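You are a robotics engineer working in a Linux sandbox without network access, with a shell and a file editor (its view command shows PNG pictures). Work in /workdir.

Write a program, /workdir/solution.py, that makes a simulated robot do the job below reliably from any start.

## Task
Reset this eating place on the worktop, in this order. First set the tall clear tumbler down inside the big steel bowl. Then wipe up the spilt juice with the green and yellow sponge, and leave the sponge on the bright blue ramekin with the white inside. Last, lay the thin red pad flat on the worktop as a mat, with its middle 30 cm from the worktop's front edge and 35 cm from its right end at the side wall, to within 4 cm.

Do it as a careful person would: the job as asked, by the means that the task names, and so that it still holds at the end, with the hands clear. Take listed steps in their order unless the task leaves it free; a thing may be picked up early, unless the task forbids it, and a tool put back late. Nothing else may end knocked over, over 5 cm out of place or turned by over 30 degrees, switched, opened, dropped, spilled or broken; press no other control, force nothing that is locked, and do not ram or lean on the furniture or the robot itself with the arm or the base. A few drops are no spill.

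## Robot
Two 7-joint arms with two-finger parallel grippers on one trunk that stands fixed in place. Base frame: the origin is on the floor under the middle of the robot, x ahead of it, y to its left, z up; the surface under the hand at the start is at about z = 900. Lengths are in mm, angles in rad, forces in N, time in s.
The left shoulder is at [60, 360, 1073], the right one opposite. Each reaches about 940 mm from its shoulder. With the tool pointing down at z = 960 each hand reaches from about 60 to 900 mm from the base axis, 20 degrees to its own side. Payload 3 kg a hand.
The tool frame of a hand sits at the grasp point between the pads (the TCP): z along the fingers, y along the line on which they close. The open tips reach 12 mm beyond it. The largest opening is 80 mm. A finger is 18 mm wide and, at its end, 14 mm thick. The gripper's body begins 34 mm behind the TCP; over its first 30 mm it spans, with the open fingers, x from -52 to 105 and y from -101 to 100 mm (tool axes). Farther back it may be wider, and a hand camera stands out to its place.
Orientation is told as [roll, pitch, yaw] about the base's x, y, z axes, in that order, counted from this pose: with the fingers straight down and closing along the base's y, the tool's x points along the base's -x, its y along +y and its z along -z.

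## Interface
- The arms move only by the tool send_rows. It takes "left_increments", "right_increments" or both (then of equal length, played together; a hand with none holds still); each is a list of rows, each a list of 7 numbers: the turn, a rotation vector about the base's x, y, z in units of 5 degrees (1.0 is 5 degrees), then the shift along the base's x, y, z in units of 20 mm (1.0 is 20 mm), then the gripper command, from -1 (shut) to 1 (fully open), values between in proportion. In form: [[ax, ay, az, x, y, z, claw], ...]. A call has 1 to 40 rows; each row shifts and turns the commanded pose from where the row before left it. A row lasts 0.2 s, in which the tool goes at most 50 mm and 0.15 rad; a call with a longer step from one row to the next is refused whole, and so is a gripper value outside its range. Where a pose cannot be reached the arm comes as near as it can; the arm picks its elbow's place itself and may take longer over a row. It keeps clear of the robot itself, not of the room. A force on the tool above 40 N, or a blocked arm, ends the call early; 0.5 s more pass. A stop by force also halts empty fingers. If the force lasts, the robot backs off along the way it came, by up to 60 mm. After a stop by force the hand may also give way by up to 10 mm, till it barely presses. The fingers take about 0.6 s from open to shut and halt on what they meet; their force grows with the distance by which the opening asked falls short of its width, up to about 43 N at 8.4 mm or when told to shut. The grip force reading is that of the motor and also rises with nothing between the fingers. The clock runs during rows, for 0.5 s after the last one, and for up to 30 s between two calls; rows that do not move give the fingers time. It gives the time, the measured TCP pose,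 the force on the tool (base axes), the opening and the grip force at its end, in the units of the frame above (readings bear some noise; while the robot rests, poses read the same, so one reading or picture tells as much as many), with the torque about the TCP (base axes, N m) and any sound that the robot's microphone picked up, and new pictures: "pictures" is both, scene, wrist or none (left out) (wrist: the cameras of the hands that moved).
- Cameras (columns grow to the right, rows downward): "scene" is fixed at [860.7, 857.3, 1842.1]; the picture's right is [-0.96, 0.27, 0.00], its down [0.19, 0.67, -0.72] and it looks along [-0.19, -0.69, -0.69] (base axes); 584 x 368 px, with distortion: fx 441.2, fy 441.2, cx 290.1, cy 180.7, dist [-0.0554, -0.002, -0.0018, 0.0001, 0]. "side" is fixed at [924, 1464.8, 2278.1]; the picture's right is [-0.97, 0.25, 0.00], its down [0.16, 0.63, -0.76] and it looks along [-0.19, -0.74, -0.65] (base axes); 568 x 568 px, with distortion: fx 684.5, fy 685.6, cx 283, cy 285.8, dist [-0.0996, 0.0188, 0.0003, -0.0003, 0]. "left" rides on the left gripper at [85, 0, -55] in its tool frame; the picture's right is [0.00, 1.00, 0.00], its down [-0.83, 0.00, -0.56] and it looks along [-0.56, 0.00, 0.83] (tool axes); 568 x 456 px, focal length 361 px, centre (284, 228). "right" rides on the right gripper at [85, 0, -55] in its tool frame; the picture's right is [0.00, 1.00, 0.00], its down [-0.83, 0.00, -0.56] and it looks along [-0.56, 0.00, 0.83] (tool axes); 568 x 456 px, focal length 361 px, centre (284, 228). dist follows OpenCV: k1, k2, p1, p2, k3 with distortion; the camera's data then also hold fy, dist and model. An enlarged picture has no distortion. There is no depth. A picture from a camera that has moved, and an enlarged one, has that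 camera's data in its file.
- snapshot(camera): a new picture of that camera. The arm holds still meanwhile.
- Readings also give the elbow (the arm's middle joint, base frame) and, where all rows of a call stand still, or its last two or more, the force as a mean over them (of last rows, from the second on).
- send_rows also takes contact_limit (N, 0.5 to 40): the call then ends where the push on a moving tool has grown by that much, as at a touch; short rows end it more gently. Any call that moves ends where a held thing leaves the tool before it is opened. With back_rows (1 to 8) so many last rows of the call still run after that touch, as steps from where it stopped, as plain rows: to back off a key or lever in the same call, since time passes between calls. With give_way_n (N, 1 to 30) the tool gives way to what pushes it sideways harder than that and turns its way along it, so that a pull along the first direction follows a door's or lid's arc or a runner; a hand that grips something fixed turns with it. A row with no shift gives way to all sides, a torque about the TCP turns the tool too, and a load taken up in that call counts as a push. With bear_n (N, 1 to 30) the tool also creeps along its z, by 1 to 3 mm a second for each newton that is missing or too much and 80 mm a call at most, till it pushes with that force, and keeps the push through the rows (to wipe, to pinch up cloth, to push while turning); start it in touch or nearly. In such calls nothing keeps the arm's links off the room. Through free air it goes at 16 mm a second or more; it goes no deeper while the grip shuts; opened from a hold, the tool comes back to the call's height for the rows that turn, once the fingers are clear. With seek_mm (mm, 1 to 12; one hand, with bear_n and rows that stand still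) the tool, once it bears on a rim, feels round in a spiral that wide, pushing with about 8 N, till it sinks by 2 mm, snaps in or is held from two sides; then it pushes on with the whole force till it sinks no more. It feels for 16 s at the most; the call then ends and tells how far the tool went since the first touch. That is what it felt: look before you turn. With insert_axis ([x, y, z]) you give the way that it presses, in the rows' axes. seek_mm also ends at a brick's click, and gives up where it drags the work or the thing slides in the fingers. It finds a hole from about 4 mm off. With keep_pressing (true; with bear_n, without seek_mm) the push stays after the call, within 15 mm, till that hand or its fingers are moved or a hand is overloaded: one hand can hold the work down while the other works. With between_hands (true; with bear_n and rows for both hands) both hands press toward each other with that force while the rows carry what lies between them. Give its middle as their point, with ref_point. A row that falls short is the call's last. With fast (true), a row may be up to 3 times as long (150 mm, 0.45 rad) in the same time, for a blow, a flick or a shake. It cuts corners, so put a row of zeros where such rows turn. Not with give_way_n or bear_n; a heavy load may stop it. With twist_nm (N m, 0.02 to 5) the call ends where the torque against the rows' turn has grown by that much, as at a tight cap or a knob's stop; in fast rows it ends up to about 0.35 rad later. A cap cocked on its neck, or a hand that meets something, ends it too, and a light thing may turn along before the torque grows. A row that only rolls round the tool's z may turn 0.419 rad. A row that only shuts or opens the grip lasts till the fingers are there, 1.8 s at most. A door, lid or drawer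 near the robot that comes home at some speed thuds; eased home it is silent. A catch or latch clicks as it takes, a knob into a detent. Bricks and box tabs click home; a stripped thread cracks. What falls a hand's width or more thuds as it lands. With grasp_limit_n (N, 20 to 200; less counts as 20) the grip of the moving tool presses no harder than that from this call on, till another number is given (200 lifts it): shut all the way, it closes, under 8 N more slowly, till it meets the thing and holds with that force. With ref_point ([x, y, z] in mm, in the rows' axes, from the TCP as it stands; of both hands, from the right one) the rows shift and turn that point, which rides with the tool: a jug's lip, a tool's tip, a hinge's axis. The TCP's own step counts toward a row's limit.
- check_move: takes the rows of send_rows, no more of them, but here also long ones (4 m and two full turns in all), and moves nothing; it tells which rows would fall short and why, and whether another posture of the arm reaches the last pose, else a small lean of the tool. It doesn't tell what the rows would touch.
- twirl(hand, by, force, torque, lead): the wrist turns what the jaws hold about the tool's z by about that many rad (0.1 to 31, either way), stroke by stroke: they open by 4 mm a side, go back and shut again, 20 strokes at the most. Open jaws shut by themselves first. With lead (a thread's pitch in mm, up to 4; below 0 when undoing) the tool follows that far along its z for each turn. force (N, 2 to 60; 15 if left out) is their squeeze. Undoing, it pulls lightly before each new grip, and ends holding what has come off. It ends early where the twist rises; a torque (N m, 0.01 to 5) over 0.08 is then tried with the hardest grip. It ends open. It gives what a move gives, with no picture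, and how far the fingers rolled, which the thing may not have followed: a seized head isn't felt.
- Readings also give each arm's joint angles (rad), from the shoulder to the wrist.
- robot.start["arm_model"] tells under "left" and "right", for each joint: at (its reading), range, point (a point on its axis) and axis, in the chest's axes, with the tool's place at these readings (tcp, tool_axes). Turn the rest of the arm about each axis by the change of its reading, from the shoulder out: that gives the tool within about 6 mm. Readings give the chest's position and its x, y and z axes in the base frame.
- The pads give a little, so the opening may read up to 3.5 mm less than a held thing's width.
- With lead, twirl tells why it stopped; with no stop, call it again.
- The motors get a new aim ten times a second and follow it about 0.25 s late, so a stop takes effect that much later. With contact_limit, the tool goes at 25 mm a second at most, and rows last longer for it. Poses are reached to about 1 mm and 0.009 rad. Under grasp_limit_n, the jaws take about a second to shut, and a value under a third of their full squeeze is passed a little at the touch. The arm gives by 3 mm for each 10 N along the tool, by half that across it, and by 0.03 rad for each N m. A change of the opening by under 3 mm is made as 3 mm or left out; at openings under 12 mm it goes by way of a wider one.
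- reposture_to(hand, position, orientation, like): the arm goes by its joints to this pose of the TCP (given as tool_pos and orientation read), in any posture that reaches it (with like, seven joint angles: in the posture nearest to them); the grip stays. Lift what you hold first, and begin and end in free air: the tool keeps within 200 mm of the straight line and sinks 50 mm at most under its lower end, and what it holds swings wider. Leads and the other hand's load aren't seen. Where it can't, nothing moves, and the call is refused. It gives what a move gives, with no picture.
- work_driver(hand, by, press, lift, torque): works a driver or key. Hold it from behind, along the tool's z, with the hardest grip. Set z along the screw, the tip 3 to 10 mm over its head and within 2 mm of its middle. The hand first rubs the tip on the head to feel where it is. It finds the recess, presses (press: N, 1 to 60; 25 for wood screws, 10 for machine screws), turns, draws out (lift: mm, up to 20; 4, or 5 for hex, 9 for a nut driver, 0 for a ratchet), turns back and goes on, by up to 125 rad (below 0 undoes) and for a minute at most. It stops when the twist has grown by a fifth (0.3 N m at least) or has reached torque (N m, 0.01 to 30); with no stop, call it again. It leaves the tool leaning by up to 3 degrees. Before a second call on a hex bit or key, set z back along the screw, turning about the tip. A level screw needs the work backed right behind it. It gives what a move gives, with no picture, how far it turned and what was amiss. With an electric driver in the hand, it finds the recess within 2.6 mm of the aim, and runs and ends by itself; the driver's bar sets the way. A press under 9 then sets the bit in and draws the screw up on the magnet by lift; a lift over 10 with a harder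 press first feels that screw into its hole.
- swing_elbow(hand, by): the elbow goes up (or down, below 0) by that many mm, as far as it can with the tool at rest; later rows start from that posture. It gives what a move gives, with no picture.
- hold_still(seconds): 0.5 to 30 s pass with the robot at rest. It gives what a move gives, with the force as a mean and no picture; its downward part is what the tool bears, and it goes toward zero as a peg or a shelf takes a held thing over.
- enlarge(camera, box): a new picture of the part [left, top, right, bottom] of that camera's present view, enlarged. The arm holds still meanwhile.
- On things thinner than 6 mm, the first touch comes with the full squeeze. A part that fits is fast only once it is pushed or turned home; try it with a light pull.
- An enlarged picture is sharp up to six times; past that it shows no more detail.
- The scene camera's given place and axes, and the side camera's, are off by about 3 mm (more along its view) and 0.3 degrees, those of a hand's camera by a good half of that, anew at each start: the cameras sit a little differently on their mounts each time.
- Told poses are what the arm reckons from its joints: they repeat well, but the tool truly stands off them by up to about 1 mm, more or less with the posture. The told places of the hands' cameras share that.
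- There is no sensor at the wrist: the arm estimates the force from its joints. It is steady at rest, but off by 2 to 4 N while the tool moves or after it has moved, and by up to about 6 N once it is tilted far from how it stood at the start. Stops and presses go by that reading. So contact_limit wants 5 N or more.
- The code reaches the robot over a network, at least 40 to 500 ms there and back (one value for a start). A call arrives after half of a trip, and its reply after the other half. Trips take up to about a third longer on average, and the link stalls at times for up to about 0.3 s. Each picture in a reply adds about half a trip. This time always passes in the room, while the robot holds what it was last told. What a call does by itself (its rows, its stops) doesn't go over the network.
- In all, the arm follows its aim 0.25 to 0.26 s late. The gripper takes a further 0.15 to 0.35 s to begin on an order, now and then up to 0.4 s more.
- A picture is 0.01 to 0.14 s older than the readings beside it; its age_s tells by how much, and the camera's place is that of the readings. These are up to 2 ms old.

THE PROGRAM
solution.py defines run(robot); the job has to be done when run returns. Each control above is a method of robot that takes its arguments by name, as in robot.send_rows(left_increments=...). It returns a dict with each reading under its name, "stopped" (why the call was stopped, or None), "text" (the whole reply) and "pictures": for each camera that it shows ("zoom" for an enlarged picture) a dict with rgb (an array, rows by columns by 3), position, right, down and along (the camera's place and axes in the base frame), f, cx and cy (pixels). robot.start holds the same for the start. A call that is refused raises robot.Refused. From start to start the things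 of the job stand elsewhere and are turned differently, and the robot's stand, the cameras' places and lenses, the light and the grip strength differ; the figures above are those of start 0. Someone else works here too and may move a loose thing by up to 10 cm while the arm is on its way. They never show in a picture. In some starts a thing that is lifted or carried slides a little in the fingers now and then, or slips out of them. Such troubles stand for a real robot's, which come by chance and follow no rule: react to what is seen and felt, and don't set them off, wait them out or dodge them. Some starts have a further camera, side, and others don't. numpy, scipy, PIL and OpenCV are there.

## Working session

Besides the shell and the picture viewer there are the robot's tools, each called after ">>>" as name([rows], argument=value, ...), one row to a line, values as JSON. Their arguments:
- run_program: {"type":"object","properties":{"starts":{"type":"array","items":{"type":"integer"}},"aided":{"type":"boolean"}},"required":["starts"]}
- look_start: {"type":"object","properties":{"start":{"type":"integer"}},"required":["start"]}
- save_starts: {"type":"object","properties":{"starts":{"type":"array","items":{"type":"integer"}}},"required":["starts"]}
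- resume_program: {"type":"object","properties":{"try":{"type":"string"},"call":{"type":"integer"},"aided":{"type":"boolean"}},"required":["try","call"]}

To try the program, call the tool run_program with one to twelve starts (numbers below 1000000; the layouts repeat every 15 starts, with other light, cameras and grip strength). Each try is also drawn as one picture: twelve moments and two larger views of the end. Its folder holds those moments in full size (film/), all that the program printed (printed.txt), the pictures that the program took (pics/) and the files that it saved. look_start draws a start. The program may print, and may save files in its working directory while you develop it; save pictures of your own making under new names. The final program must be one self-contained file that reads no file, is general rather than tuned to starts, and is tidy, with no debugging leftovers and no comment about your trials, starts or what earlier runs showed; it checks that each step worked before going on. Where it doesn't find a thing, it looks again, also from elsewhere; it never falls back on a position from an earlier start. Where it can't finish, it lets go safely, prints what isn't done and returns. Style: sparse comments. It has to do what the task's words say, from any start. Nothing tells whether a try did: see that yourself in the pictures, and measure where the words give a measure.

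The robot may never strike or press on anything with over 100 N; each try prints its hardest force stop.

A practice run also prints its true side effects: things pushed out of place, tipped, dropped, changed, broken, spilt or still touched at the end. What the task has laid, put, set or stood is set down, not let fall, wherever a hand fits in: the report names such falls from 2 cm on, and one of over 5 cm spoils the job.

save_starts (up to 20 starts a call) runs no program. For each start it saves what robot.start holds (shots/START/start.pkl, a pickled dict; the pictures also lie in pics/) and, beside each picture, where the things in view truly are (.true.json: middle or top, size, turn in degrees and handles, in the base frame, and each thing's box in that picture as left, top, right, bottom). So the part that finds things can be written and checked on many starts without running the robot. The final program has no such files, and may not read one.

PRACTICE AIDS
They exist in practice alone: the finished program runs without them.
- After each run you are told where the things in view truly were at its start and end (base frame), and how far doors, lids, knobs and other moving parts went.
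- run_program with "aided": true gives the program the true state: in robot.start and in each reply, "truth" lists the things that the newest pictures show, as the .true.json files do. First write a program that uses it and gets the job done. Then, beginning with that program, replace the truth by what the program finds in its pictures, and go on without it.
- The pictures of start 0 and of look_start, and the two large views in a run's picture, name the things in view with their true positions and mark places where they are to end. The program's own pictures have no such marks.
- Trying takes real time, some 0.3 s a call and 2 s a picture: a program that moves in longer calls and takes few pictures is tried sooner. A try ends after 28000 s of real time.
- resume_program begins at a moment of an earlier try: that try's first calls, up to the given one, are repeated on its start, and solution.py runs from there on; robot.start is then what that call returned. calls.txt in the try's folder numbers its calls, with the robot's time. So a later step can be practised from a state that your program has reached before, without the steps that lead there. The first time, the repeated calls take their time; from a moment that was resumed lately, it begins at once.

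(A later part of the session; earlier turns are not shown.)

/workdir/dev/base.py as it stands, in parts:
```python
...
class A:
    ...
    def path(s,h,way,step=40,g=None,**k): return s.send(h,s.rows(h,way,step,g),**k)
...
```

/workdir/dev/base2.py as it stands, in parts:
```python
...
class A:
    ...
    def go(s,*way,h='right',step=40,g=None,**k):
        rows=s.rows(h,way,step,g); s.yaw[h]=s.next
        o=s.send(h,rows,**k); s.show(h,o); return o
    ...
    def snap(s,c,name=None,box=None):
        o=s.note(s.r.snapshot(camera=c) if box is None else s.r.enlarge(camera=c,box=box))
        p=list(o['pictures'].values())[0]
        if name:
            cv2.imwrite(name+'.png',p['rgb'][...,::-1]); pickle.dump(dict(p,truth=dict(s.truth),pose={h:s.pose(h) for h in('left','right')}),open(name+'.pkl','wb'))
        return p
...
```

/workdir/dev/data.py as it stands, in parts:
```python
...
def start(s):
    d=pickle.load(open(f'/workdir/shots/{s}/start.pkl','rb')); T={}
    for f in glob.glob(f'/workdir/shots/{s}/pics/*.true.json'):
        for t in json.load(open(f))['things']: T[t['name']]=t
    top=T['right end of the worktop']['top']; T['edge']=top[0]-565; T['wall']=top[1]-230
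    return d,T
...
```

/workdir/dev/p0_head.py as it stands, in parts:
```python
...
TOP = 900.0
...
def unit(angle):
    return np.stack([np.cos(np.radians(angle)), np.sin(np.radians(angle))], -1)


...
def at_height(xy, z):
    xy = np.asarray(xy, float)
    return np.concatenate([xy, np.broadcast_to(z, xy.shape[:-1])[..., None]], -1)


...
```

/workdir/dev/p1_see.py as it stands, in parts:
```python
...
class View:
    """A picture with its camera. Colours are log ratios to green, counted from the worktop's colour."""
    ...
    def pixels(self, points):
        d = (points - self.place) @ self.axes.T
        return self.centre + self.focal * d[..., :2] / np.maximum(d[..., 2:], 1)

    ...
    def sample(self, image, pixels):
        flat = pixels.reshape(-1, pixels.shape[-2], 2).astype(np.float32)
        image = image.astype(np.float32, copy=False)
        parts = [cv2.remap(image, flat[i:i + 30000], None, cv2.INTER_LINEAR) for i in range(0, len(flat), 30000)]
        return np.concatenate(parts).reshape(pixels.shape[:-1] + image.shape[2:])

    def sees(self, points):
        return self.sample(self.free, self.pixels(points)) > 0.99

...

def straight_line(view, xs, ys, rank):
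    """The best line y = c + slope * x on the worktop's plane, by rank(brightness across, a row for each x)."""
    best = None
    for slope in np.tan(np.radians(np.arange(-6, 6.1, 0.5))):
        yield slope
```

```bash
cd /workdir && cat dev/base2.py && cat dev/e4.py && cat dev/data.py && cat dev/t_see.py && cat dev/sheet.py
```

```text
import numpy as np, cv2, time, pickle
from scipy.spatial.transform import Rotation as Rot
R0=np.diag([-1.,1,-1]); SH=np.array([60,-360,1073.])
def axes(p): return Rot.from_rotvec([p[4],-p[3],0],degrees=True).as_matrix()@Rot.from_euler('z',p[5],degrees=True).as_matrix()@R0
def unit(a): return np.array([np.cos(np.radians(a)),np.sin(np.radians(a))])
def bearing(v): return np.degrees(np.arctan2(v[1],v[0]))
def mk(xy,z,az=0,tilt=0,yaw=0): return np.array([xy[0],xy[1],z,*(tilt*unit(az)),yaw],float)
def stretch(p):
    z=axes(p)[:,2]; d=p[:3]-207*z-SH; s=d-z*(d@z); return np.linalg.norm(d-88*s/np.linalg.norm(s))
class A:
    def __init__(s,robot):
        s.r=robot; s.last=robot.start; s.g={'left':1,'right':1}; s.yaw={'left':0,'right':0}
        s.truth={}; s.note(robot.start); s.n=0
    def note(s,o):
        if 'left_tool_pos' in o: s.last=o
        for t in o.get('truth') or []: s.truth[t['name']]=t
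        return o
    def pose(s,h='right'):
        M=Rot.from_euler('xyz',s.last[h+'_orientation']).as_matrix(); d=-M[:,2]
        t=np.degrees(np.arctan2(np.hypot(d[0],d[1]),-d[2])); l=t*unit(bearing(d))
        Y=Rot.from_rotvec([l[1],-l[0],0],degrees=True).as_matrix().T@M
        y=bearing(Y[:,0]); y=s.yaw[h]+(y-s.yaw[h]+180)%360-180
        return np.array([*s.last[h+'_tool_pos'],*l,y])
    def rows(s,h,way,step=40,g=None,turn=7.5):
        p=s.pose(h); out=[]; g=s.g[h] if g is None else g
        for q in way:
            q=np.array(q,float); d=q-p
            n=int(max(1,np.ceil(np.linalg.norm(d[:3])/step),np.ceil((np.linalg.norm(d[3:5])+abs(d[5]))/turn)))
            for k in range(n):
                rv=Rot.from_matrix(axes(p+d*(k+1)/n)@axes(p+d*k/n).T).as_rotvec(degrees=True)
                out.append([*(rv/5),*(d[:3]/20/n),g])
            p=q
        s.next=p[5]
        return [[float(v) for v in r] for r in out]
    def send(s,h,rows,pictures='none',**k):
        for i in range(0,len(rows),40):
            t=time.time()
            o=s.note(s.r.send_rows(**{h+'_increments':rows[i:i+40]},pictures='none',**k))
            s.g[h]=rows[-1][6]
            if o['stopped']: break
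        return o
    def show(s,h,o):
        print(f"t={o['t']}",h,s.pose(h).round(1),'F',o[h+'_force'],'w',o[h+'_gripper_width'],'gf',o[h+'_finger_force'],'q',o[h+'_joint angles'],'el',o[h+'_elbow'],(o['stopped'] or '')[:90],{k:v for k,v in o.items() if not k.startswith(('left_','right_','chest','stopped','right j','left j')) and k not in('t','text','stopped','pictures','truth','arm_model')})
    def go(s,*way,h='right',step=40,g=None,**k):
        rows=s.rows(h,way,step,g); s.yaw[h]=s.next
        o=s.send(h,rows,**k); s.show(h,o); return o
    def rel(s,d,h='right',**k): return s.go(s.pose(h)+np.r_[d,np.zeros(6-len(d))],h=h,**k)
    def grip(s,w,n=1,h='right',**k):
        o=s.send(h,[[0,0,0,0,0,0,w/40-1]]*n,**k); s.show(h,o); return o
    def snap(s,c,name=None,box=None):
        o=s.note(s.r.snapshot(camera=c) if box is None else s.r.enlarge(camera=c,box=box))
        p=list(o['pictures'].values())[0]
        if name:
            cv2.imwrite(name+'.png',p['rgb'][...,::-1]); pickle.dump(dict(p,truth=dict(s.truth),pose={h:s.pose(h) for h in('left','right')}),open(name+'.pkl','wb'))
        return p
    def t(s,*names):
        for n in names: print('   ',{k:v for k,v in s.truth[n].items() if k not in('box','size')})
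np.set_printoptions(suppress=True,linewidth=200)
def run(robot):
    a=A(robot); T=a.truth
    a.go([380,430,1330,0,0,0],h='left')
    a.go([450,-280,1330,0,0,0]); a.snap('right')
    pad=T['scouring pad']; P=np.array(pad['centre'][:2])
    for w,F,d,tilt in((50,8,[0,-80],0),(50,14,[80,0],0),(0,8,[-80,0],0),(50,10,[0,-60],25),(70,5,[60,0],0)):
        a.snap('right'); P=np.array(T['scouring pad']['centre'][:2])
        a.go(mk(P,945,0,0,90) if not tilt else mk(P-[5,0],945,0,tilt,180),g=w/40-1)
        a.rel([0,0,-32],step=4,contact_limit=5)
        k=dict(bear_n=F) 
        if tilt: k['insert_axis']=[0,0,-1]
        try:
            a.grip(w,3,**k)
            a.snap('right'); a.t('scouring pad')
            a.rel([*d,0],step=8,**k)
        except robot.Refused as e: print('refused',e)
        a.snap('right'); a.t('scouring pad')
        a.rel([0,0,40])
    a.rel([0,0,150]); a.snap('right')
    S=np.array(T['sponge']['centre'][:2])
    for w,F,d,off in((30,5,[0,-60],0),(0,4,[0,40],0),(50,3,[0,-50],0)):
        S=np.array(T['sponge']['centre'][:2])
        a.go(mk(S,1060,90,20,90),g=w/40-1)
        a.go(mk(S+[0,-4],955,90,20,90))
        a.rel([0,0,-25],step=3,contact_limit=5); a.snap('right'); a.t('sponge')
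        a.rel([*d,0],step=6); a.snap('right',f'd{w}'); a.snap('scene',f'd{w}s'); a.t('sponge')
        a.rel([0,0,60]); a.snap('right'); a.t('sponge','steel mixing bowl')
import pickle,json,glob,os,numpy as np
def start(s):
    d=pickle.load(open(f'/workdir/shots/{s}/start.pkl','rb')); T={}
    for f in glob.glob(f'/workdir/shots/{s}/pics/*.true.json'):
        for t in json.load(open(f))['things']: T[t['name']]=t
    top=T['right end of the worktop']['top']; T['edge']=top[0]-565; T['wall']=top[1]-230
    return d,T
def starts(): return sorted(int(x) for x in os.listdir('/workdir/shots'))
import sys,time; sys.path.insert(0,'/workdir/dev')
exec(open('/workdir/dev/p0_head.py').read()+open('/workdir/dev/p1_see.py').read())
from data import *
np.set_printoptions(suppress=True,precision=1,linewidth=220)
for s in starts():
    d,T=start(s); R=View(d['pictures']['right']); L=View(d['pictures']['left']); S=View(d['pictures']['scene'])
    tr=lambda n:np.array(T[n]['centre'][:2])
    t=time.time(); g,gs=find_tumbler(R,[450,-560],[1100,100]); t=time.time()-t
    b,bs=find_bowl(L,[400,-100],[800,450]); b2,bs2=find_bowl(S,[400,-100],[800,450])
    out=f"{s:2d} tumb {g-tr('cut glass tumbler')} {gs:.2f} {t:.1f}s bowlL {b-tr('steel mixing bowl')} {bs:.2f} bowlS {b2-tr('steel mixing bowl')} {bs2:.2f}"
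    for v in(R,L,S):
        r,rs=find_ramekin(v); out+=f" ram {None if r is None else r-tr('ramekin')} {rs:.2f}"
    p=find_pad(R); out+=f" pad {None if p is None else (p.xy-tr('scouring pad'))} {'' if p is None else round((p.yaw-T['scouring pad']['yaw']+90)%180-90)}"
    print(out)
import sys,cv2,numpy as np
def sheet(files,out,cols=3,scale=1.0,labels=None):
    ims=[cv2.imread(f) if isinstance(f,str) else f for f in files]
    h=max(i.shape[0] for i in ims); w=max(i.shape[1] for i in ims)
    rows=(len(ims)+cols-1)//cols
    S=np.zeros((rows*h,cols*w,3),np.uint8)
    for k,i in enumerate(ims):
        i=i.copy()
        lab=labels[k] if labels else (files[k] if isinstance(files[k],str) else str(k))
        cv2.putText(i,lab[-40:],(4,14),0,0.45,(0,255,255),1)
        S[k//cols*h:k//cols*h+i.shape[0],k%cols*w:k%cols*w+i.shape[1]]=i
    if scale!=1: S=cv2.resize(S,None,fx=scale,fy=scale,interpolation=cv2.INTER_AREA if scale<1 else cv2.INTER_CUBIC)
    cv2.imwrite(out,S)
if __name__=='__main__':
    sheet(sys.argv[4:],sys.argv[1],int(sys.argv[2]),float(sys.argv[3]))
```

View /workdir/start0/pics/000_side.png

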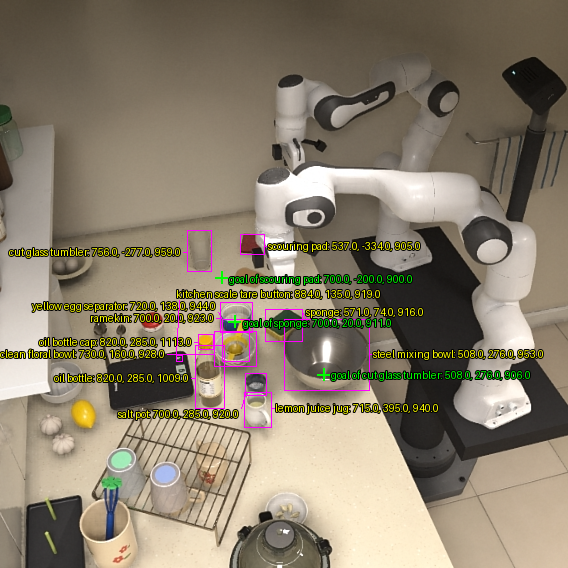

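```bash
cd /workdir && ls runs runs/004_start0 runs/005* runs/003* | head -150; python3 - <<'E'
import sys; sys.path.insert(0,'dev')
from data import *
import numpy as np
for s in range(15):
    d,T=start(s)
    c=lambda n:np.round(T[n].get('centre',T[n].get('top'))[:2]).astype(int).tolist() if n in T else None
    print(s,'edge',round(T['edge']),'wall',round(T['wall']),'tum',c('cut glass tumbler'),'bowl',c('steel mixing bowl'),'sp',c('sponge'),round(T['sponge']['yaw']),'ram',c('ramekin'),'pad',c('scouring pad'),round(T['scouring pad']['yaw']),'goal',(round(T['edge']+300),round(T['wall']+350)), 'L',np.round(d['left_tool_pos']),'R',np.round(d['right_tool_pos']))
d,T=start(0)
for k,v in T.items(): print(k,v)
E
```

```text
runs:
002_start0
003_start0
004_start0
004_start11
004_start14
005_start8

runs/003_start0:
calls.txt
film
film.png
p1.pkl
p1.png
p2.pkl
p2.png
p3.pkl
p3.png
p4.pkl
p4.png
p5.pkl
p5.png
pics
printed.txt
s0.pkl
s0.png
s1.pkl
s1.png
s2.pkl
s2.png
s3.pkl
s3.png
s4.pkl
s4.png
s5.pkl
s5.png
s6.pkl
s6.png
s7.pkl
s7.png
s8.pkl
s8.png
solution.py

runs/004_start0:
calls.txt
film
film.png
pics
printed.txt
solution.py
t0.pkl
t0.png
t1.pkl
t1.png
t10.pkl
t10.png
t11.pkl
t11.png
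t11l.pkl
t11l.png
t11s.pkl
t11s.png
t2.pkl
t2.png
t3.pkl
t3.png
t3s.pkl
t3s.png
t4.pkl
t4.png
t5.pkl
t5.png
t6.pkl
t6.png
t6l.pkl
t6l.png
t6s.pkl
t6s.png
t7.pkl
t7.png
t8.pkl
t8.png
t9.pkl
t9.png

runs/005_start8:
calls.txt
d0.pkl
d0.png
d0s.pkl
d0s.png
d30.pkl
d30.png
d30s.pkl
d30s.png
d50.pkl
d50.png
d50s.pkl
d50s.png
film
film.png
pics
printed.txt
solution.pyTraceback (most recent call last):
  File "<stdin>", line 7, in <module>
KeyError: 'yaw'
```

```bash
cd /workdir && python3 - <<'E'
import sys; sys.path.insert(0,'dev')
from data import *
import numpy as np
d,T=start(0)
for k,v in T.items(): print(k,v)
for s in range(15):
    d,T=start(s)
    c=lambda n:np.round(T[n].get('centre',T[n].get('top'))[:2]).astype(int).tolist() if n in T else None
    print(s,'edge',round(T['edge']),'wall',round(T['wall']),'tum',c('cut glass tumbler'),'bowl',c('steel mixing bowl'),'sp',c('sponge'),round(T['sponge'].get('yaw',0)),'ram',c('ramekin'),'pad',c('scouring pad'),round(T['scouring pad'].get('yaw',0)),'goal',(round(T['edge']+300),round(T['wall']+350)), 'L',np.round(d['left_tool_pos']),'R',np.round(d['right_tool_pos']))
E
```

```text
cut glass tumbler {'name': 'cut glass tumbler', 'centre': [756.0, -277.0, 959.0], 'size': [70.0, 68.0, 118.0], 'yaw': 153.0, 'tilt': 0, 'foot_top_z': [900.0, 1018.0]}
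steel mixing bowl {'name': 'steel mixing bowl', 'centre': [508.0, 276.0, 953.0], 'size': [221.0, 218.0, 106.0], 'yaw': -77.0, 'tilt': 0, 'foot_top_z': [900.0, 1006.0], 'box': [218, 0, 527, 102]}
sponge {'name': 'sponge', 'centre': [571.0, 74.0, 916.0], 'corners': [[625.0, 73.0, 903.0], [592.0, 124.0, 903.0], [517.0, 75.0, 917.0], [550.0, 24.0, 903.0]], 'top_z': 932.0, 'box': [50, 0, 183, 87]}
ramekin {'name': 'ramekin', 'centre': [700.0, 20.0, 923.0], 'size': [90.0, 88.0, 46.0], 'yaw': -90.0, 'tilt': 0, 'foot_top_z': [900.0, 946.0], 'box': [39, 112, 144, 206]}
scouring pad {'name': 'scouring pad', 'centre': [537.0, -334.0, 905.0], 'size': [150.0, 100.0, 9.0], 'yaw': 161.0, 'tilt': 0, 'foot_top_z': [900.0, 909.0]}
right end of the worktop {'name': 'right end of the worktop', 'top': [965.0, -320.0, 900.0], 'size': [430.0, 610.0], 'yaw': -90.0}
oil bottle cap {'name': 'oil bottle cap', 'centre': [820.0, 285.0, 1113.0], 'size': [34.0, 34.0, 16.0], 'yaw': -80.0, 'tilt': 0, 'foot_top_z': [1105.0, 1121.0], 'box': [343, 369, 388, 411]}
yellow egg separator {'name': 'yellow egg separator', 'centre': [720.0, 138.0, 944.0], 'size': [161.0, 72.0, 29.0], 'yaw': -115.0, 'tilt': 0, 'foot_top_z': [929.0, 958.0], 'box': [122, 151, 279, 229]}
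oil bottle {'name': 'oil bottle', 'centre': [820.0, 285.0, 1009.0], 'size': [62.0, 62.0, 218.0], 'yaw': -80.0, 'tilt': 0, 'foot_top_z': [900.0, 1118.0], 'box': [311, 219, 383, 381]}
clean floral bowl {'name': 'clean floral bowl', 'centre': [730.0, 160.0, 928.0], 'size': [113.0, 113.0, 55.0], 'yaw': -90.0, 'tilt': 0, 'foot_top_z': [900.0, 955.0], 'box': [172, 143, 281, 242]}
salt pot {'name': 'salt pot', 'centre': [700.0, 285.0, 920.0], 'size': [56.0, 55.0, 40.0], 'yaw': -90.0, 'tilt': 0, 'foot_top_z': [900.0, 940.0], 'box': [320, 128, 376, 190]}
lemon juice jug {'name': 'lemon juice jug', 'centre': [715.0, 395.0, 940.0], 'size': [92.0, 60.0, 80.0], 'yaw': 110.0, 'tilt': 0, 'foot_top_z': [900.0, 980.0], 'handles': [[700.0, 435.0, 951.0]], 'box': [405, 149, 506, 223]}
kitchen scale tare button {'name': 'kitchen scale tare button', 'centre': [884.0, 135.0, 919.0], 'handles': [[884.0, 135.0, 921.0]], 'moves': 'slides', 'axis': [0.0, 0.0, -1.0], 'now': -0.0, 'shut_open': [0.0, 2.0], 'box': [215, 278, 229, 289]}
edge 400.0
wall -550.0
0 edge 400 wall -550 tum [756, -277] bowl [508, 276] sp [571, 74] 0 ram [700, 20] pad [537, -334] 161 goal (700, -200) L [ 630.  218. 1227.] R [ 464. -266. 1221.]
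1 edge 400 wall -550 tum [729, -216] bowl [530, 170] sp [577, -6] 0 ram [700, 20] pad [460, -332] 54 goal (700, -200) L [ 598.  136. 1226.] R [ 515. -267. 1280.]
2 edge 450 wall -550 tum [898, -296] bowl [541, 168] sp [534, -37] 0 ram [750, 20] pad [714, -360] -113 goal (750, -200) L [ 474.  104. 1252.] R [ 610. -290. 1271.]
3 edge 400 wall -550 tum [764, -226] bowl [504, 157] sp [461, -49] 0 ram [733, -39] pad [606, -412] -128 goal (700, -200) L [ 567.  198. 1315.] R [ 526. -367. 1218.]
4 edge 450 wall -550 tum [881, -288] bowl [580, 170] sp [548, -54] 0 ram [750, 20] pad [548, -359] 143 goal (750, -200) L [ 538.   95. 1233.] R [ 590. -332. 1290.]
5 edge 400 wall -600 tum [733, -303] bowl [530, 120] sp [588, -81] 0 ram [717, -77] pad [507, -387] -12 goal (700, -250) L [ 477.   86. 1268.] R [ 439. -301. 1311.]
6 edge 400 wall -600 tum [705, -389] bowl [530, 120] sp [603, -92] 0 ram [766, -111] pad [536, -400] -2 goal (700, -250) L [ 556.   57. 1250.] R [ 474. -299. 1289.]
7 edge 450 wall -550 tum [826, -238] bowl [580, 170] sp [541, -8] 0 ram [849, -34] pad [520, -264] 66 goal (750, -200) L [ 515.  170. 1244.] R [ 502. -270. 1313.]
8 edge 400 wall -550 tum [811, -203] bowl [530, 170] sp [535, 6] 0 ram [700, 20] pad [484, -248] 3 goal (700, -200) L [ 523.  159. 1326.] R [ 473. -230. 1313.]
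9 edge 400 wall -600 tum [803, -354] bowl [503, 247] sp [455, -89] 0 ram [700, -30] pad [467, -474] -49 goal (700, -250) L [ 606.   83. 1241.] R [ 471. -256. 1313.]
10 edge 450 wall -550 tum [778, -183] bowl [562, 175] sp [571, -15] 0 ram [750, 20] pad [555, -437] -32 goal (750, -200) L [ 472.  114. 1249.] R [ 571. -340. 1309.]
11 edge 500 wall -550 tum [889, -309] bowl [615, 205] sp [553, -23] 0 ram [801, -28] pad [641, -410] -43 goal (800, -200) L [ 582.  158. 1303.] R [ 499. -325. 1325.]
12 edge 400 wall -550 tum [796, -183] bowl [492, 163] sp [497, -56] 0 ram [700, 20] pad [512, -352] -26 goal (700, -200) L [ 506.  151. 1234.] R [ 540. -379. 1312.]
13 edge 500 wall -550 tum [871, -304] bowl [593, 193] sp [590, -37] 0 ram [925, -25] pad [601, -296] -3 goal (800, -200) L [ 593.  170. 1240.] R [ 548. -299. 1224.]
14 edge 500 wall -550 tum [959, -193] bowl [598, 156] sp [587, -32] 0 ram [791, -42] pad [816, -328] 12 goal (800, -200) L [ 583.  206. 1311.] R [ 555. -247. 1301.]
```

```bash
cd /workdir && python3 dev/sheet.py dev/a.png 4 0.75 $(for s in 0 1 2 3 5 6 7 8 9 10 12 13; do echo shots/$s/pics/000_right.png; done); ls shots/0/pics
```

```text
000_left.json
000_left.png
000_left.true.json
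000_right.json
000_right.png
000_right.true.json
000_scene.json
000_scene.png
000_scene.true.json
000_side.json
000_side.png
000_side.true.json
```

View /workdir/dev/a.png

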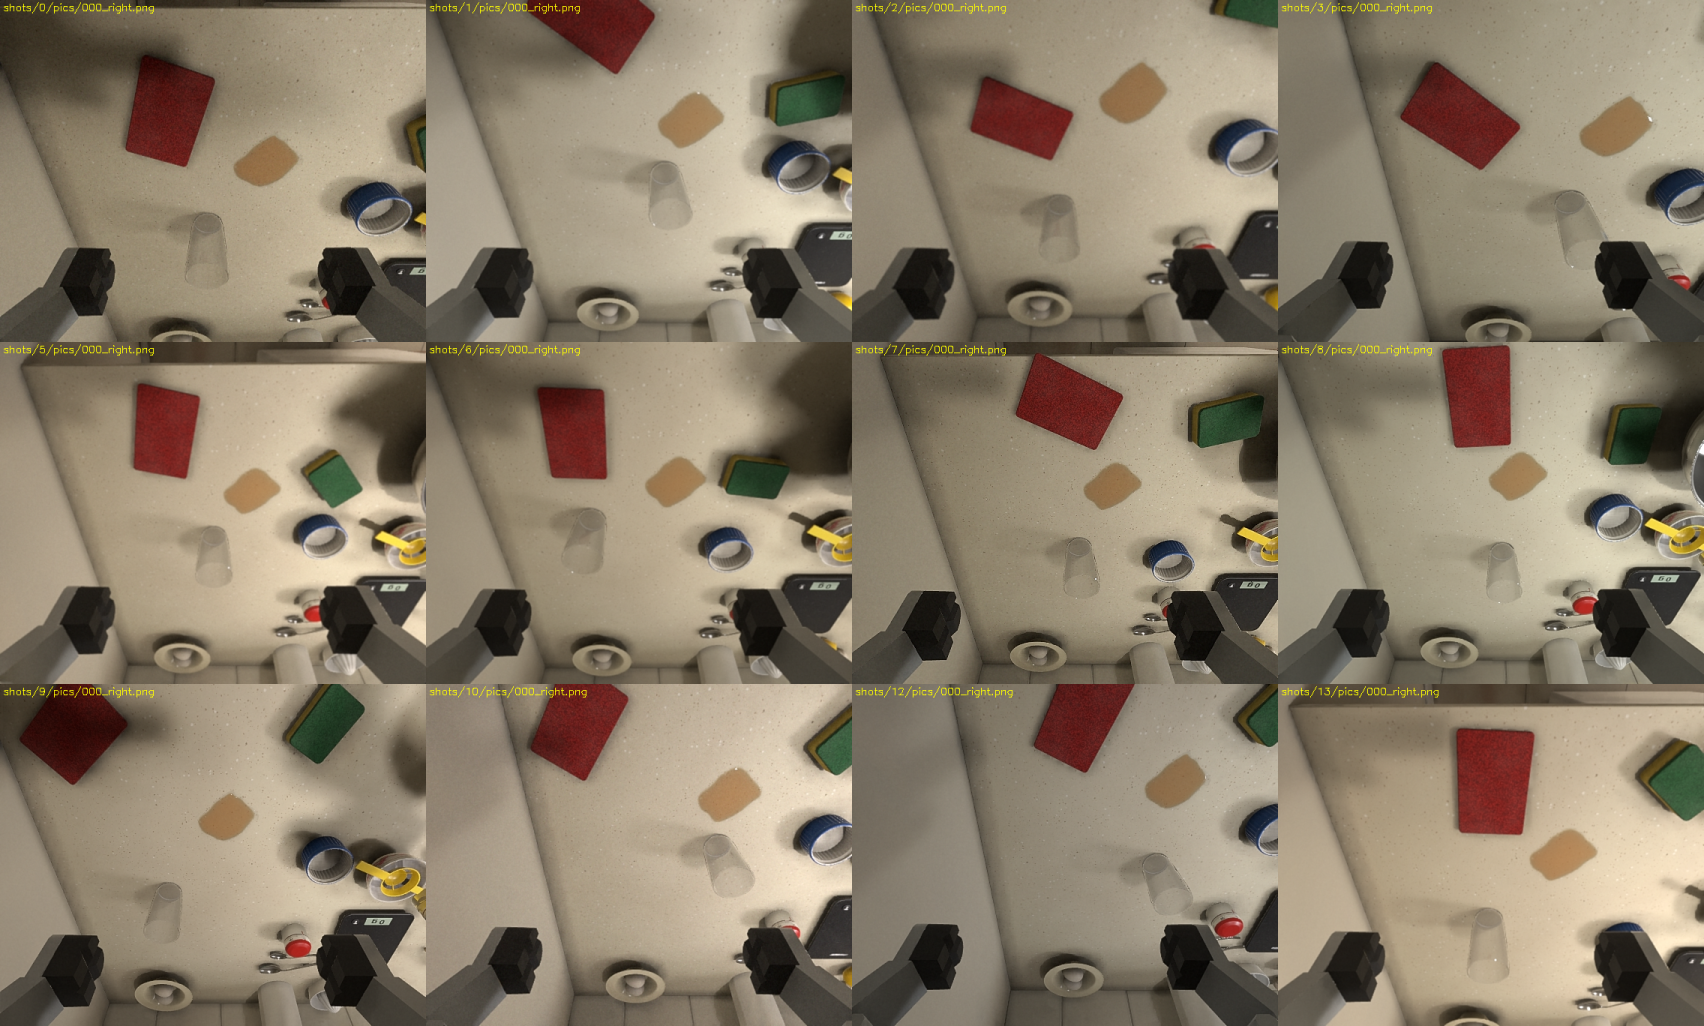

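```bash
cd /workdir && cat > dev/e5.py <<'E'
def run(robot):
    a=A(robot); T=a.truth
    a.go([380,430,1330,0,0,0],h='left'); a.snap('left','v0l')
    a.go([520,-260,1340,-15,0,0]); a.snap('right','v1')
    a.go([520,-80,1300,-15,0,0]); a.snap('right','v2')
    a.snap('scene','v3s')
E
cat dev/base2.py dev/e5.py > solution.py
```

```text
(no output)
```

>>> run_program(starts=[1,2,9,13,21,26], aided=true)

```text
start 1: the program ran to its end; ended at 6 s after 7 calls; force stops 0; side effects: sponge was laid on the spill, not wiped over it; picture: runs/007_start1/film.png
truly, at the start (base frame, mm): cut glass tumbler middle [729.0, -216.0, 959.0], turned -50.0 degrees; steel mixing bowl middle [530.0, 170.0, 953.0], turned -90.0 degrees; sponge middle [577.0, -6.0, 916.0]; ramekin middle [700.0, 20.0, 923.0], turned -90.0 degrees; scouring pad middle [460.0, -332.0, 905.0], turned 54.0 degrees; right end of the worktop top [965.0, -320.0, 900.0], turned -90.0 degrees; oil bottle cap middle [820.0, 285.0, 1113.0], turned -80.0 degrees; yellow egg separator middle [720.0, 138.0, 944.0], turned -115.0 degrees; clean floral bowl middle [730.0, 160.0, 928.0], turned -90.0 degrees; oil bottle middle [820.0, 285.0, 1009.0], turned -80.0 degrees; salt pot middle [700.0, 285.0, 920.0], turned -90.0 degrees; lemon juice jug middle [715.0, 395.0, 940.0], turned 110.0 degrees; kitchen scale tare button middle [884.0, 135.0, 919.0], slid to -0.0 (shut 0.0, open 2.0)
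truly, at the end (base frame, mm): cut glass tumbler middle [729.0, -216.0, 959.0], turned -50.0 degrees; steel mixing bowl middle [530.0, 170.0, 953.0], turned -90.0 degrees; sponge middle [577.0, -6.0, 916.0]; ramekin middle [700.0, 20.0, 923.0], turned -90.0 degrees; scouring pad middle [460.0, -332.0, 905.0], turned 54.0 degrees; right end of the worktop top [965.0, -320.0, 900.0], turned -90.0 degrees
truly, parts that move: kitchen scale tare button slides from 0 (shut) to 2 (open) mm: -0 at the start, -0 to -0 on the way, -0 at the end
t=2.6 left [ 379.1  429.9 1329.7    0.1   -0.1   -0.1] F [0.0, -2.0, 0.6] w 79.9 gf 0.1 q [0.112, -0.653, -0.194, 1.995, -0.117, 1.787, -0.07] el [-65.0, 390.0, 1373.0]  {}
t=3.8 right [ 519.2 -260.1 1340.5  -14.4    0.    -0.1] F [-1.7, -2.6, -0.2] w 79.9 gf 0.0 q [0.105, 0.002, 0.084, 1.325, 0.054, 2.063, 0.209] el [141.1, -343.8, 1388.9]  {}
t=5.6 right [ 519.8  -80.2 1299.8  -15.5   -0.2   -0.1] F [-1.4, -2.5, -0.5] w 79.9 gf 0.0 q [0.291, 0.188, 0.239, 1.204, 0.096, 1.988, 0.562] el [187.0, -301.9, 1368.1]  {}

start 2: the program ran to its end; ended at 6 s after 7 calls; force stops 0; side effects: sponge was laid on the spill, not wiped over it; picture: runs/007_start2/film.png
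truly, at the start (base frame, mm): cut glass tumbler middle [898.0, -296.0, 959.0], turned -146.0 degrees; steel mixing bowl middle [541.0, 168.0, 953.0], turned 94.0 degrees; sponge middle [534.0, -37.0, 916.0]; ramekin middle [750.0, 20.0, 923.0], turned -90.0 degrees; scouring pad middle [714.0, -360.0, 905.0], turned -113.0 degrees; right end of the worktop top [1015.0, -320.0, 900.0], turned -90.0 degrees; yellow egg separator middle [770.0, 138.0, 944.0], turned -115.0 degrees
truly, at the end (base frame, mm): cut glass tumbler middle [898.0, -296.0, 959.0], turned -146.0 degrees; steel mixing bowl middle [541.0, 168.0, 953.0], turned 94.0 degrees; sponge middle [534.0, -37.0, 916.0]; ramekin middle [750.0, 20.0, 923.0], turned -90.0 degrees; scouring pad middle [714.0, -360.0, 905.0], turned -113.0 degrees; right end of the worktop top [1015.0, -320.0, 900.0], turned -90.0 degrees
t=2.6 left [ 378.9  429.9 1330.4   -0.    -0.1   -0.1] F [-1.0, -0.3, -1.0] w 80.0 gf 0.1 q [0.236, -0.668, -0.262, 1.988, -0.164, 1.801, -0.012] el [-65.1, 412.1, 1370.0]  {}
t=4.1 right [ 519.4 -260.1 1340.2  -14.8   -0.     0. ] F [-1.3, 0.5, 0.8] w 80.0 gf 0.0 q [0.12, 0.007, 0.068, 1.316, 0.054, 2.072, 0.209] el [143.0, -343.9, 1388.2]  {}
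t=5.9 right [ 520.1  -80.1 1300.6  -15.1   -0.    -0.1] F [-0.6, 0.5, 0.0] w 80.0 gf 0.0 q [0.304, 0.183, 0.223, 1.21, 0.098, 1.981, 0.557] el [184.9, -302.0, 1369.1]  {}

start 9: the program ran to its end; ended at 6 s after 7 calls; force stops 0; side effects: sponge was laid on the spill, not wiped over it; picture: runs/007_start9/film.png
truly, at the start (base frame, mm): cut glass tumbler middle [803.0, -354.0, 959.0], turned 80.0 degrees; steel mixing bowl middle [503.0, 247.0, 953.0], turned 164.0 degrees; sponge middle [455.0, -89.0, 916.0]; ramekin middle [700.0, -30.0, 923.0], turned -90.0 degrees; scouring pad middle [467.0, -474.0, 905.0], turned -49.0 degrees; right end of the worktop top [965.0, -370.0, 900.0], turned -90.0 degrees; oil bottle cap middle [820.0, 235.0, 1113.0], turned -80.0 degrees; yellow egg separator middle [720.0, 88.0, 944.0], turned -115.0 degrees; clean floral bowl middle [730.0, 110.0, 928.0], turned -90.0 degrees; oil bottle middle [820.0, 235.0, 1009.0], turned -80.0 degrees; salt pot middle [700.0, 235.0, 920.0], turned -90.0 degrees; lemon juice jug middle [715.0, 345.0, 940.0], turned 110.0 degrees; kitchen scale tare button middle [884.0, 85.0, 919.0], slid to -0.0 (shut 0.0, open 2.0)
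truly, at the end (base frame, mm): cut glass tumbler middle [803.0, -354.0, 959.0], turned 80.0 degrees; steel mixing bowl middle [503.0, 247.0, 953.0], turned 164.0 degrees; sponge middle [455.0, -89.0, 916.0]; ramekin middle [700.0, -30.0, 923.0], turned -90.0 degrees; scouring pad middle [467.0, -474.0, 905.0], turned -49.0 degrees; right end of the worktop top [965.0, -370.0, 900.0], turned -90.0 degrees; yellow egg separator middle [720.0, 88.0, 944.0], turned -115.0 degrees
truly, parts that move: kitchen scale tare button slides from 0 (shut) to 2 (open) mm: -0 at the start, -0 to -0 on the way, -0 at the end
t=2.8 left [ 379.5  430.6 1329.9    0.1   -0.1   -0.1] F [1.0, -1.2, -2.5] w 80.1 gf 0.0 q [0.11, -0.649, -0.194, 1.991, -0.117, 1.787, -0.073] el [-64.0, 389.9, 1374.1]  {}
t=4.2 right [ 520.1 -260.  1340.3  -14.9   -0.2    0. ] F [-1.7, -0.2, 1.0] w 80.1 gf 0.0 q [0.091, 0.009, 0.099, 1.314, 0.051, 2.073, 0.209] el [144.0, -344.1, 1387.9]  {}
t=6.0 right [ 520.1  -79.1 1299.1  -15.     0.1   -0.1] F [0.0, -1.7, 0.9] w 80.1 gf 0.1 q [0.276, 0.18, 0.255, 1.22, 0.096, 1.972, 0.56] el [184.2, -303.0, 1370.0]  {}

start 13: the program ran to its end; ended at 7 s after 7 calls; force stops 0; side effects: sponge was laid on the spill, not wiped over it; picture: runs/007_start13/film.png
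truly, at the start (base frame, mm): cut glass tumbler middle [871.0, -304.0, 959.0], turned 154.0 degrees; steel mixing bowl middle [593.0, 193.0, 953.0], turned -8.0 degrees; sponge middle [590.0, -37.0, 916.0]; ramekin middle [925.0, -25.0, 923.0], turned 177.0 degrees; scouring pad middle [601.0, -296.0, 905.0], turned -3.0 degrees; right end of the worktop top [1065.0, -320.0, 900.0], turned -90.0 degrees; oil bottle cap middle [920.0, 285.0, 1113.0], turned -80.0 degrees; yellow egg separator middle [820.0, 138.0, 944.0], turned -115.0 degrees; clean floral bowl middle [830.0, 160.0, 928.0], turned -90.0 degrees; salt pot middle [800.0, 285.0, 920.0], turned -90.0 degrees; oil bottle middle [920.0, 285.0, 1009.0], turned -80.0 degrees; lemon juice jug middle [815.0, 395.0, 940.0], turned 110.0 degrees
truly, at the end (base frame, mm): cut glass tumbler middle [871.0, -304.0, 959.0], turned 154.0 degrees; steel mixing bowl middle [593.0, 193.0, 953.0], turned -8.0 degrees; sponge middle [590.0, -37.0, 916.0]; ramekin middle [925.0, -25.0, 923.0], turned 177.0 degrees; scouring pad middle [601.0, -296.0, 905.0], turned -3.0 degrees; right end of the worktop top [1065.0, -320.0, 900.0], turned -90.0 degrees
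t=2.4 left [ 379.4  430.5 1330.2    0.1   -0.2    0.1] F [1.0, -1.5, -0.2] w 80.2 gf 0.0 q [0.084, -0.648, -0.18, 1.991, -0.106, 1.785, -0.082] el [-64.1, 385.0, 1373.9]  {}
t=4.3 right [ 519.6 -259.7 1340.2  -14.9   -0.2   -0.2] F [-0.3, 0.6, -1.0] w 80.2 gf 0.0 q [0.075, 0.009, 0.115, 1.314, 0.052, 2.073, 0.213] el [144.0, -344.1, 1387.9]  {}
t=6.2 right [ 519.5  -80.3 1300.3  -14.9   -0.     0.2] F [-0.5, -1.2, -1.4] w 80.2 gf 0.1 q [0.264, 0.176, 0.269, 1.222, 0.091, 1.972, 0.557] el [184.0, -304.0, 1370.1]  {}

start 21: the program ran to its end; ended at 8 s after 7 calls; force stops 0; side effects: sponge was laid on the spill, not wiped over it; picture: runs/007_start21/film.png
truly, at the start (base frame, mm): cut glass tumbler middle [705.0, -389.0, 959.0], turned -168.0 degrees; steel mixing bowl middle [530.0, 120.0, 953.0], turned -90.0 degrees; sponge middle [603.0, -92.0, 916.0]; ramekin middle [766.0, -111.0, 923.0], turned -170.0 degrees; scouring pad middle [536.0, -400.0, 905.0], turned -2.0 degrees; right end of the worktop top [965.0, -370.0, 900.0], turned -90.0 degrees; yellow egg separator middle [720.0, 88.0, 944.0], turned -115.0 degrees; oil bottle cap middle [820.0, 235.0, 1113.0], turned -80.0 degrees; clean floral bowl middle [730.0, 110.0, 928.0], turned -90.0 degrees; salt pot middle [700.0, 235.0, 920.0], turned -90.0 degrees
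truly, at the end (base frame, mm): cut glass tumbler middle [705.0, -389.0, 959.0], turned -168.0 degrees; steel mixing bowl middle [530.0, 120.0, 953.0], turned -90.0 degrees; sponge middle [603.0, -92.0, 916.0]; ramekin middle [766.0, -111.0, 923.0], turned -170.0 degrees; scouring pad middle [536.0, -400.0, 905.0], turned -2.0 degrees; right end of the worktop top [965.0, -370.0, 900.0], turned -90.0 degrees; yellow egg separator middle [720.0, 88.0, 944.0], turned -115.0 degrees
t=2.7 left [ 378.9  429.5 1329.9    0.    -0.2    0. ] F [2.5, 1.0, 0.0] w 79.9 gf 0.2 q [0.284, -0.677, -0.29, 1.988, -0.182, 1.805, 0.012] el [-64.0, 421.1, 1369.0]  {}
t=4.8 right [ 519.8 -259.9 1340.3  -15.    -0.2   -0.1] F [-1.7, -0.6, -1.0] w 79.9 gf 0.0 q [0.14, 0.01, 0.051, 1.312, 0.052, 2.075, 0.213] el [144.0, -344.1, 1388.0]  {}
t=7.1 right [ 519.6  -79.  1299.7  -15.     0.     0.1] F [-0.9, 0.2, -0.1] w 79.9 gf 0.0 q [0.319, 0.176, 0.206, 1.22, 0.103, 1.974, 0.553] el [183.1, -301.9, 1370.0]  {}

start 26: the program ran to its end; ended at 9 s after 7 calls; force stops 0; side effects: sponge was laid on the spill, not wiped over it; picture: runs/007_start26/film.png
truly, at the start (base frame, mm): cut glass tumbler middle [889.0, -309.0, 959.0], turned -7.0 degrees; steel mixing bowl middle [615.0, 205.0, 953.0], turned 83.0 degrees; sponge middle [553.0, -23.0, 916.0]; ramekin middle [801.0, -28.0, 923.0], turned -127.0 degrees; scouring pad middle [641.0, -410.0, 905.0], turned -43.0 degrees; right end of the worktop top [1065.0, -320.0, 900.0], turned -90.0 degrees; oil bottle cap middle [920.0, 285.0, 1113.0], turned -80.0 degrees; yellow egg separator middle [820.0, 138.0, 944.0], turned -115.0 degrees; salt pot middle [800.0, 285.0, 920.0], turned -90.0 degrees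; clean floral bowl middle [830.0, 160.0, 928.0], turned -90.0 degrees; oil bottle middle [920.0, 285.0, 1009.0], turned -80.0 degrees; lemon juice jug middle [815.0, 395.0, 940.0], turned 110.0 degrees
truly, at the end (base frame, mm): cut glass tumbler middle [889.0, -309.0, 959.0], turned -7.0 degrees; steel mixing bowl middle [615.0, 205.0, 953.0], turned 83.0 degrees; sponge middle [553.0, -23.0, 916.0]; ramekin middle [801.0, -28.0, 923.0], turned -127.0 degrees; scouring pad middle [641.0, -410.0, 905.0], turned -43.0 degrees; right end of the worktop top [1065.0, -320.0, 900.0], turned -90.0 degrees
t=2.3 left [ 379.8  430.1 1329.4    0.1   -0.2   -0. ] F [1.7, -1.4, -3.7] w 80.0 gf 0.1 q [-0.01, -0.641, -0.124, 1.995, -0.072, 1.78, -0.126] el [-63.1, 368.9, 1375.0]  {}
t=4.7 right [ 520.4 -260.2 1339.5  -15.1   -0.     0.1] F [1.3, 1.4, -2.3] w 80.0 gf 0.0 q [0.093, 0.012, 0.096, 1.312, 0.054, 2.077, 0.208] el [145.1, -343.9, 1388.0]  {}
t=7.4 right [ 518.8  -79.7 1300.1  -14.7    0.1    0.1] F [0.5, -1.0, -1.4] w 80.0 gf 0.0 q [0.279, 0.171, 0.251, 1.229, 0.094, 1.967, 0.557] el [182.0, -304.0, 1370.9]  {}
```

```bash
cd /workdir && python3 dev/sheet.py dev/a.png 4 0.75 $(for s in 1 9 13; do echo runs/007_start$s/v{0l,1,2,3s}.png; done)
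```

```text
(no output)
```

View /workdir/dev/a.png

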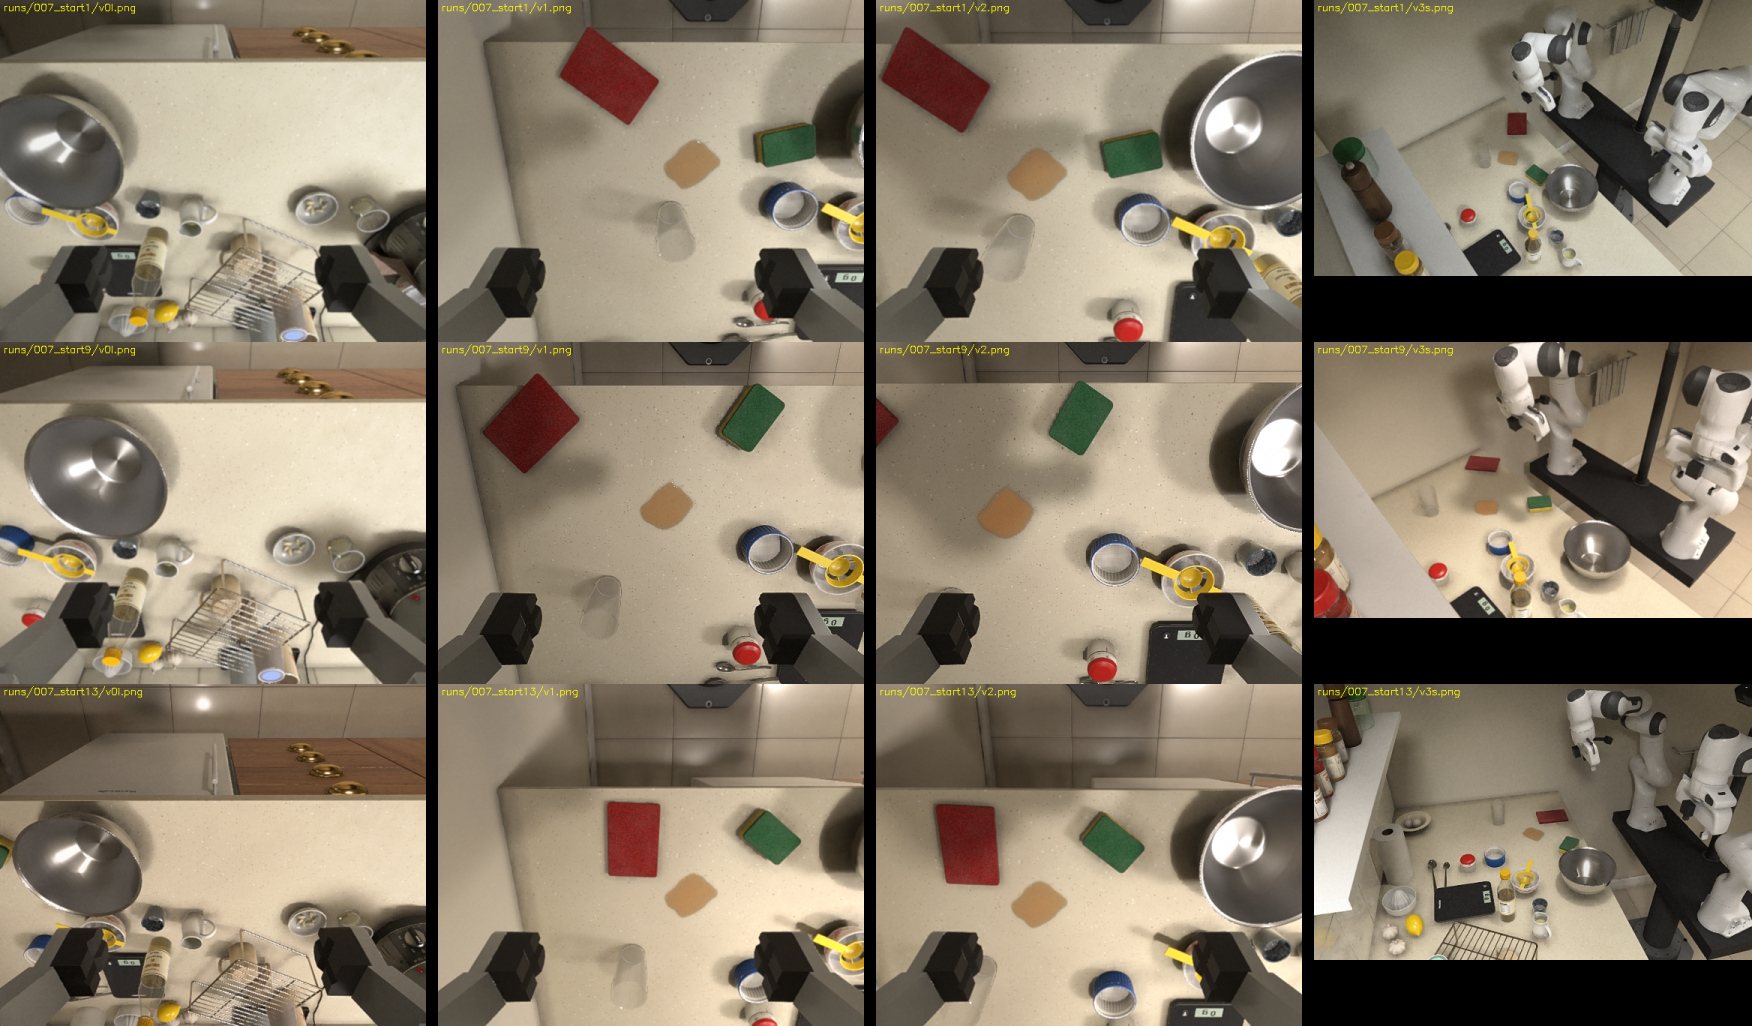

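```bash
cd /workdir && python3 - <<'E'
s=open('dev/p1_see.py').read()
s=s[:s.index('def straight_line')]
s+='''def find_line(view, inward, offsets, span, stands_out):
    """The level line that stands out most, as its normal's bearing and its offset, and by how much it does."""
    best = (0.0, 0.0, -np.inf)
    for angle in inward + np.arange(-6, 6.1, 0.5):
        points = at_height(offsets[:, None, None] * unit(angle) + span[:, None] * unit(angle - 90), TOP)
        seen = ndimage.minimum_filter1d(view.sees(points), 15, axis=0, mode="constant")
        light = view.sample(view.light, view.pixels(points))
        sums = np.where(seen, np.clip(stands_out(light), -0.1, 0.1), 0).sum(1)
        score = sums / np.maximum(seen.sum(1), len(span) / 2)
        best = max(best, (angle, offsets[score.argmax()], score.max()), key=lambda line: line[2])
    return best
'''
open('dev/p1_see.py','w').write(s)
E
cat > dev/t_line.py <<'E'
import sys,time,glob,pickle; sys.path.insert(0,'/workdir/dev')
exec(open('/workdir/dev/p0_head.py').read()+open('/workdir/dev/p1_see.py').read())
from data import *
import matplotlib
E
python3 -c "import matplotlib; print(matplotlib.__version__)"
cat > dev/t_line.py <<'E'
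import sys,time,glob,pickle; sys.path.insert(0,'/workdir/dev')
exec(open('/workdir/dev/p0_head.py').read()+open('/workdir/dev/p1_see.py').read())
from data import *
np.set_printoptions(suppress=True,precision=2,linewidth=250)
for f in sorted(glob.glob('/workdir/runs/007_*/v1.pkl')):
    p=pickle.load(open(f,'rb')); v=View(p); top=p['truth']['right end of the worktop']['top']; e,w=top[0]-565,top[1]-230
    o=np.arange(-30,31,3.)
    P=at_height(np.stack(np.meshgrid(np.arange(e+30,e+400,5.),w+o),-1),TOP); L=np.median(v.sample(v.light,v.pixels(P)),1); print(f[-20:],'wall',L-L[-1])
    P=at_height(np.stack(np.meshgrid(e+o,np.arange(w+30,w+500,5.),indexing='ij'),-1),TOP); L=np.median(v.sample(v.light,v.pixels(P)),1); print(f[-20:],'edge',L-L[-1])
print(o)
E
python3 dev/t_line.py
```

```text
ns/007_start1/v1.pkl wall [ 0.22  0.22  0.23  0.22  0.21  0.2   0.17  0.12  0.06 -0.03 -0.19 -0.22 -0.19 -0.14 -0.09 -0.07 -0.06 -0.05 -0.04 -0.02  0.  ]
ns/007_start1/v1.pkl edge [-0.37 -0.35 -0.37 -0.39 -0.37 -0.36 -0.35 -0.35 -0.34 -0.24  0.08  0.11  0.11  0.11  0.09  0.07  0.05  0.04  0.03  0.01  0.  ]
s/007_start13/v1.pkl wall [ 0.11  0.11  0.12  0.12  0.13  0.12  0.11  0.09  0.05 -0.   -0.08 -0.21 -0.2  -0.16 -0.11 -0.08 -0.06 -0.04 -0.02 -0.01  0.  ]
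s/007_start13/v1.pkl edge [-0.45 -0.46 -0.47 -0.49 -0.49 -0.5  -0.5  -0.51 -0.51 -0.36  0.03  0.19  0.19  0.19  0.19  0.18  0.13  0.08  0.01 -0.    0.  ]
ns/007_start2/v1.pkl wall [ 0.01  0.    0.01  0.01 -0.   -0.03 -0.07 -0.13 -0.23 -0.31 -0.29 -0.24 -0.2  -0.17 -0.13 -0.13 -0.12 -0.09 -0.07 -0.04  0.  ]
ns/007_start2/v1.pkl edge [-0.45 -0.46 -0.49 -0.51 -0.55 -0.59 -0.63 -0.7  -0.76 -0.43 -0.06 -0.02 -0.01 -0.01 -0.01 -0.01 -0.    0.   -0.    0.    0.  ]
s/007_start21/v1.pkl wall [ 0.23  0.23  0.23  0.23  0.23  0.22  0.21  0.18  0.13  0.07  0.01 -0.15 -0.2  -0.15 -0.11 -0.07 -0.05 -0.03 -0.02 -0.01  0.  ]
s/007_start21/v1.pkl edge [-0.47 -0.46 -0.46 -0.47 -0.53 -0.48 -0.46 -0.46 -0.46 -0.46 -0.46 -0.18 -0.   -0.01 -0.   -0.    0.   -0.    0.    0.    0.  ]
s/007_start26/v1.pkl wall [ 0.07  0.07  0.08  0.08  0.08  0.07  0.06  0.04 -0.01 -0.06 -0.16 -0.26 -0.21 -0.15 -0.11 -0.07 -0.05 -0.04 -0.04 -0.02  0.  ]
s/007_start26/v1.pkl edge [-0.59 -0.6  -0.61 -0.62 -0.63 -0.64 -0.64 -0.63 -0.62 -0.48 -0.06  0.03  0.02  0.01  0.01  0.02  0.    0.01  0.01  0.01  0.  ]
ns/007_start9/v1.pkl wall [ 0.23  0.23  0.23  0.22  0.21  0.18  0.15  0.09  0.02 -0.07 -0.21 -0.19 -0.15 -0.11 -0.08 -0.06 -0.04 -0.03 -0.02 -0.01  0.  ]
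ns/007_start9/v1.pkl edge [-0.44 -0.42 -0.42 -0.51 -0.44 -0.44 -0.44 -0.43 -0.44 -0.41 -0.01  0.01  0.01  0.01  0.01  0.01  0.    0.    0.01 -0.    0.  ]
[-30. -27. -24. -21. -18. -15. -12.  -9.  -6.  -3.   0.   3.   6.   9.  12.  15.  18.  21.  24.  27.  30.]Traceback (most recent call last):
  File "<string>", line 1, in <module>
    import matplotlib; print(matplotlib.__version__)
    ^^^^^^^^^^^^^^^^^
ModuleNotFoundError: No module named 'matplotlib'
```

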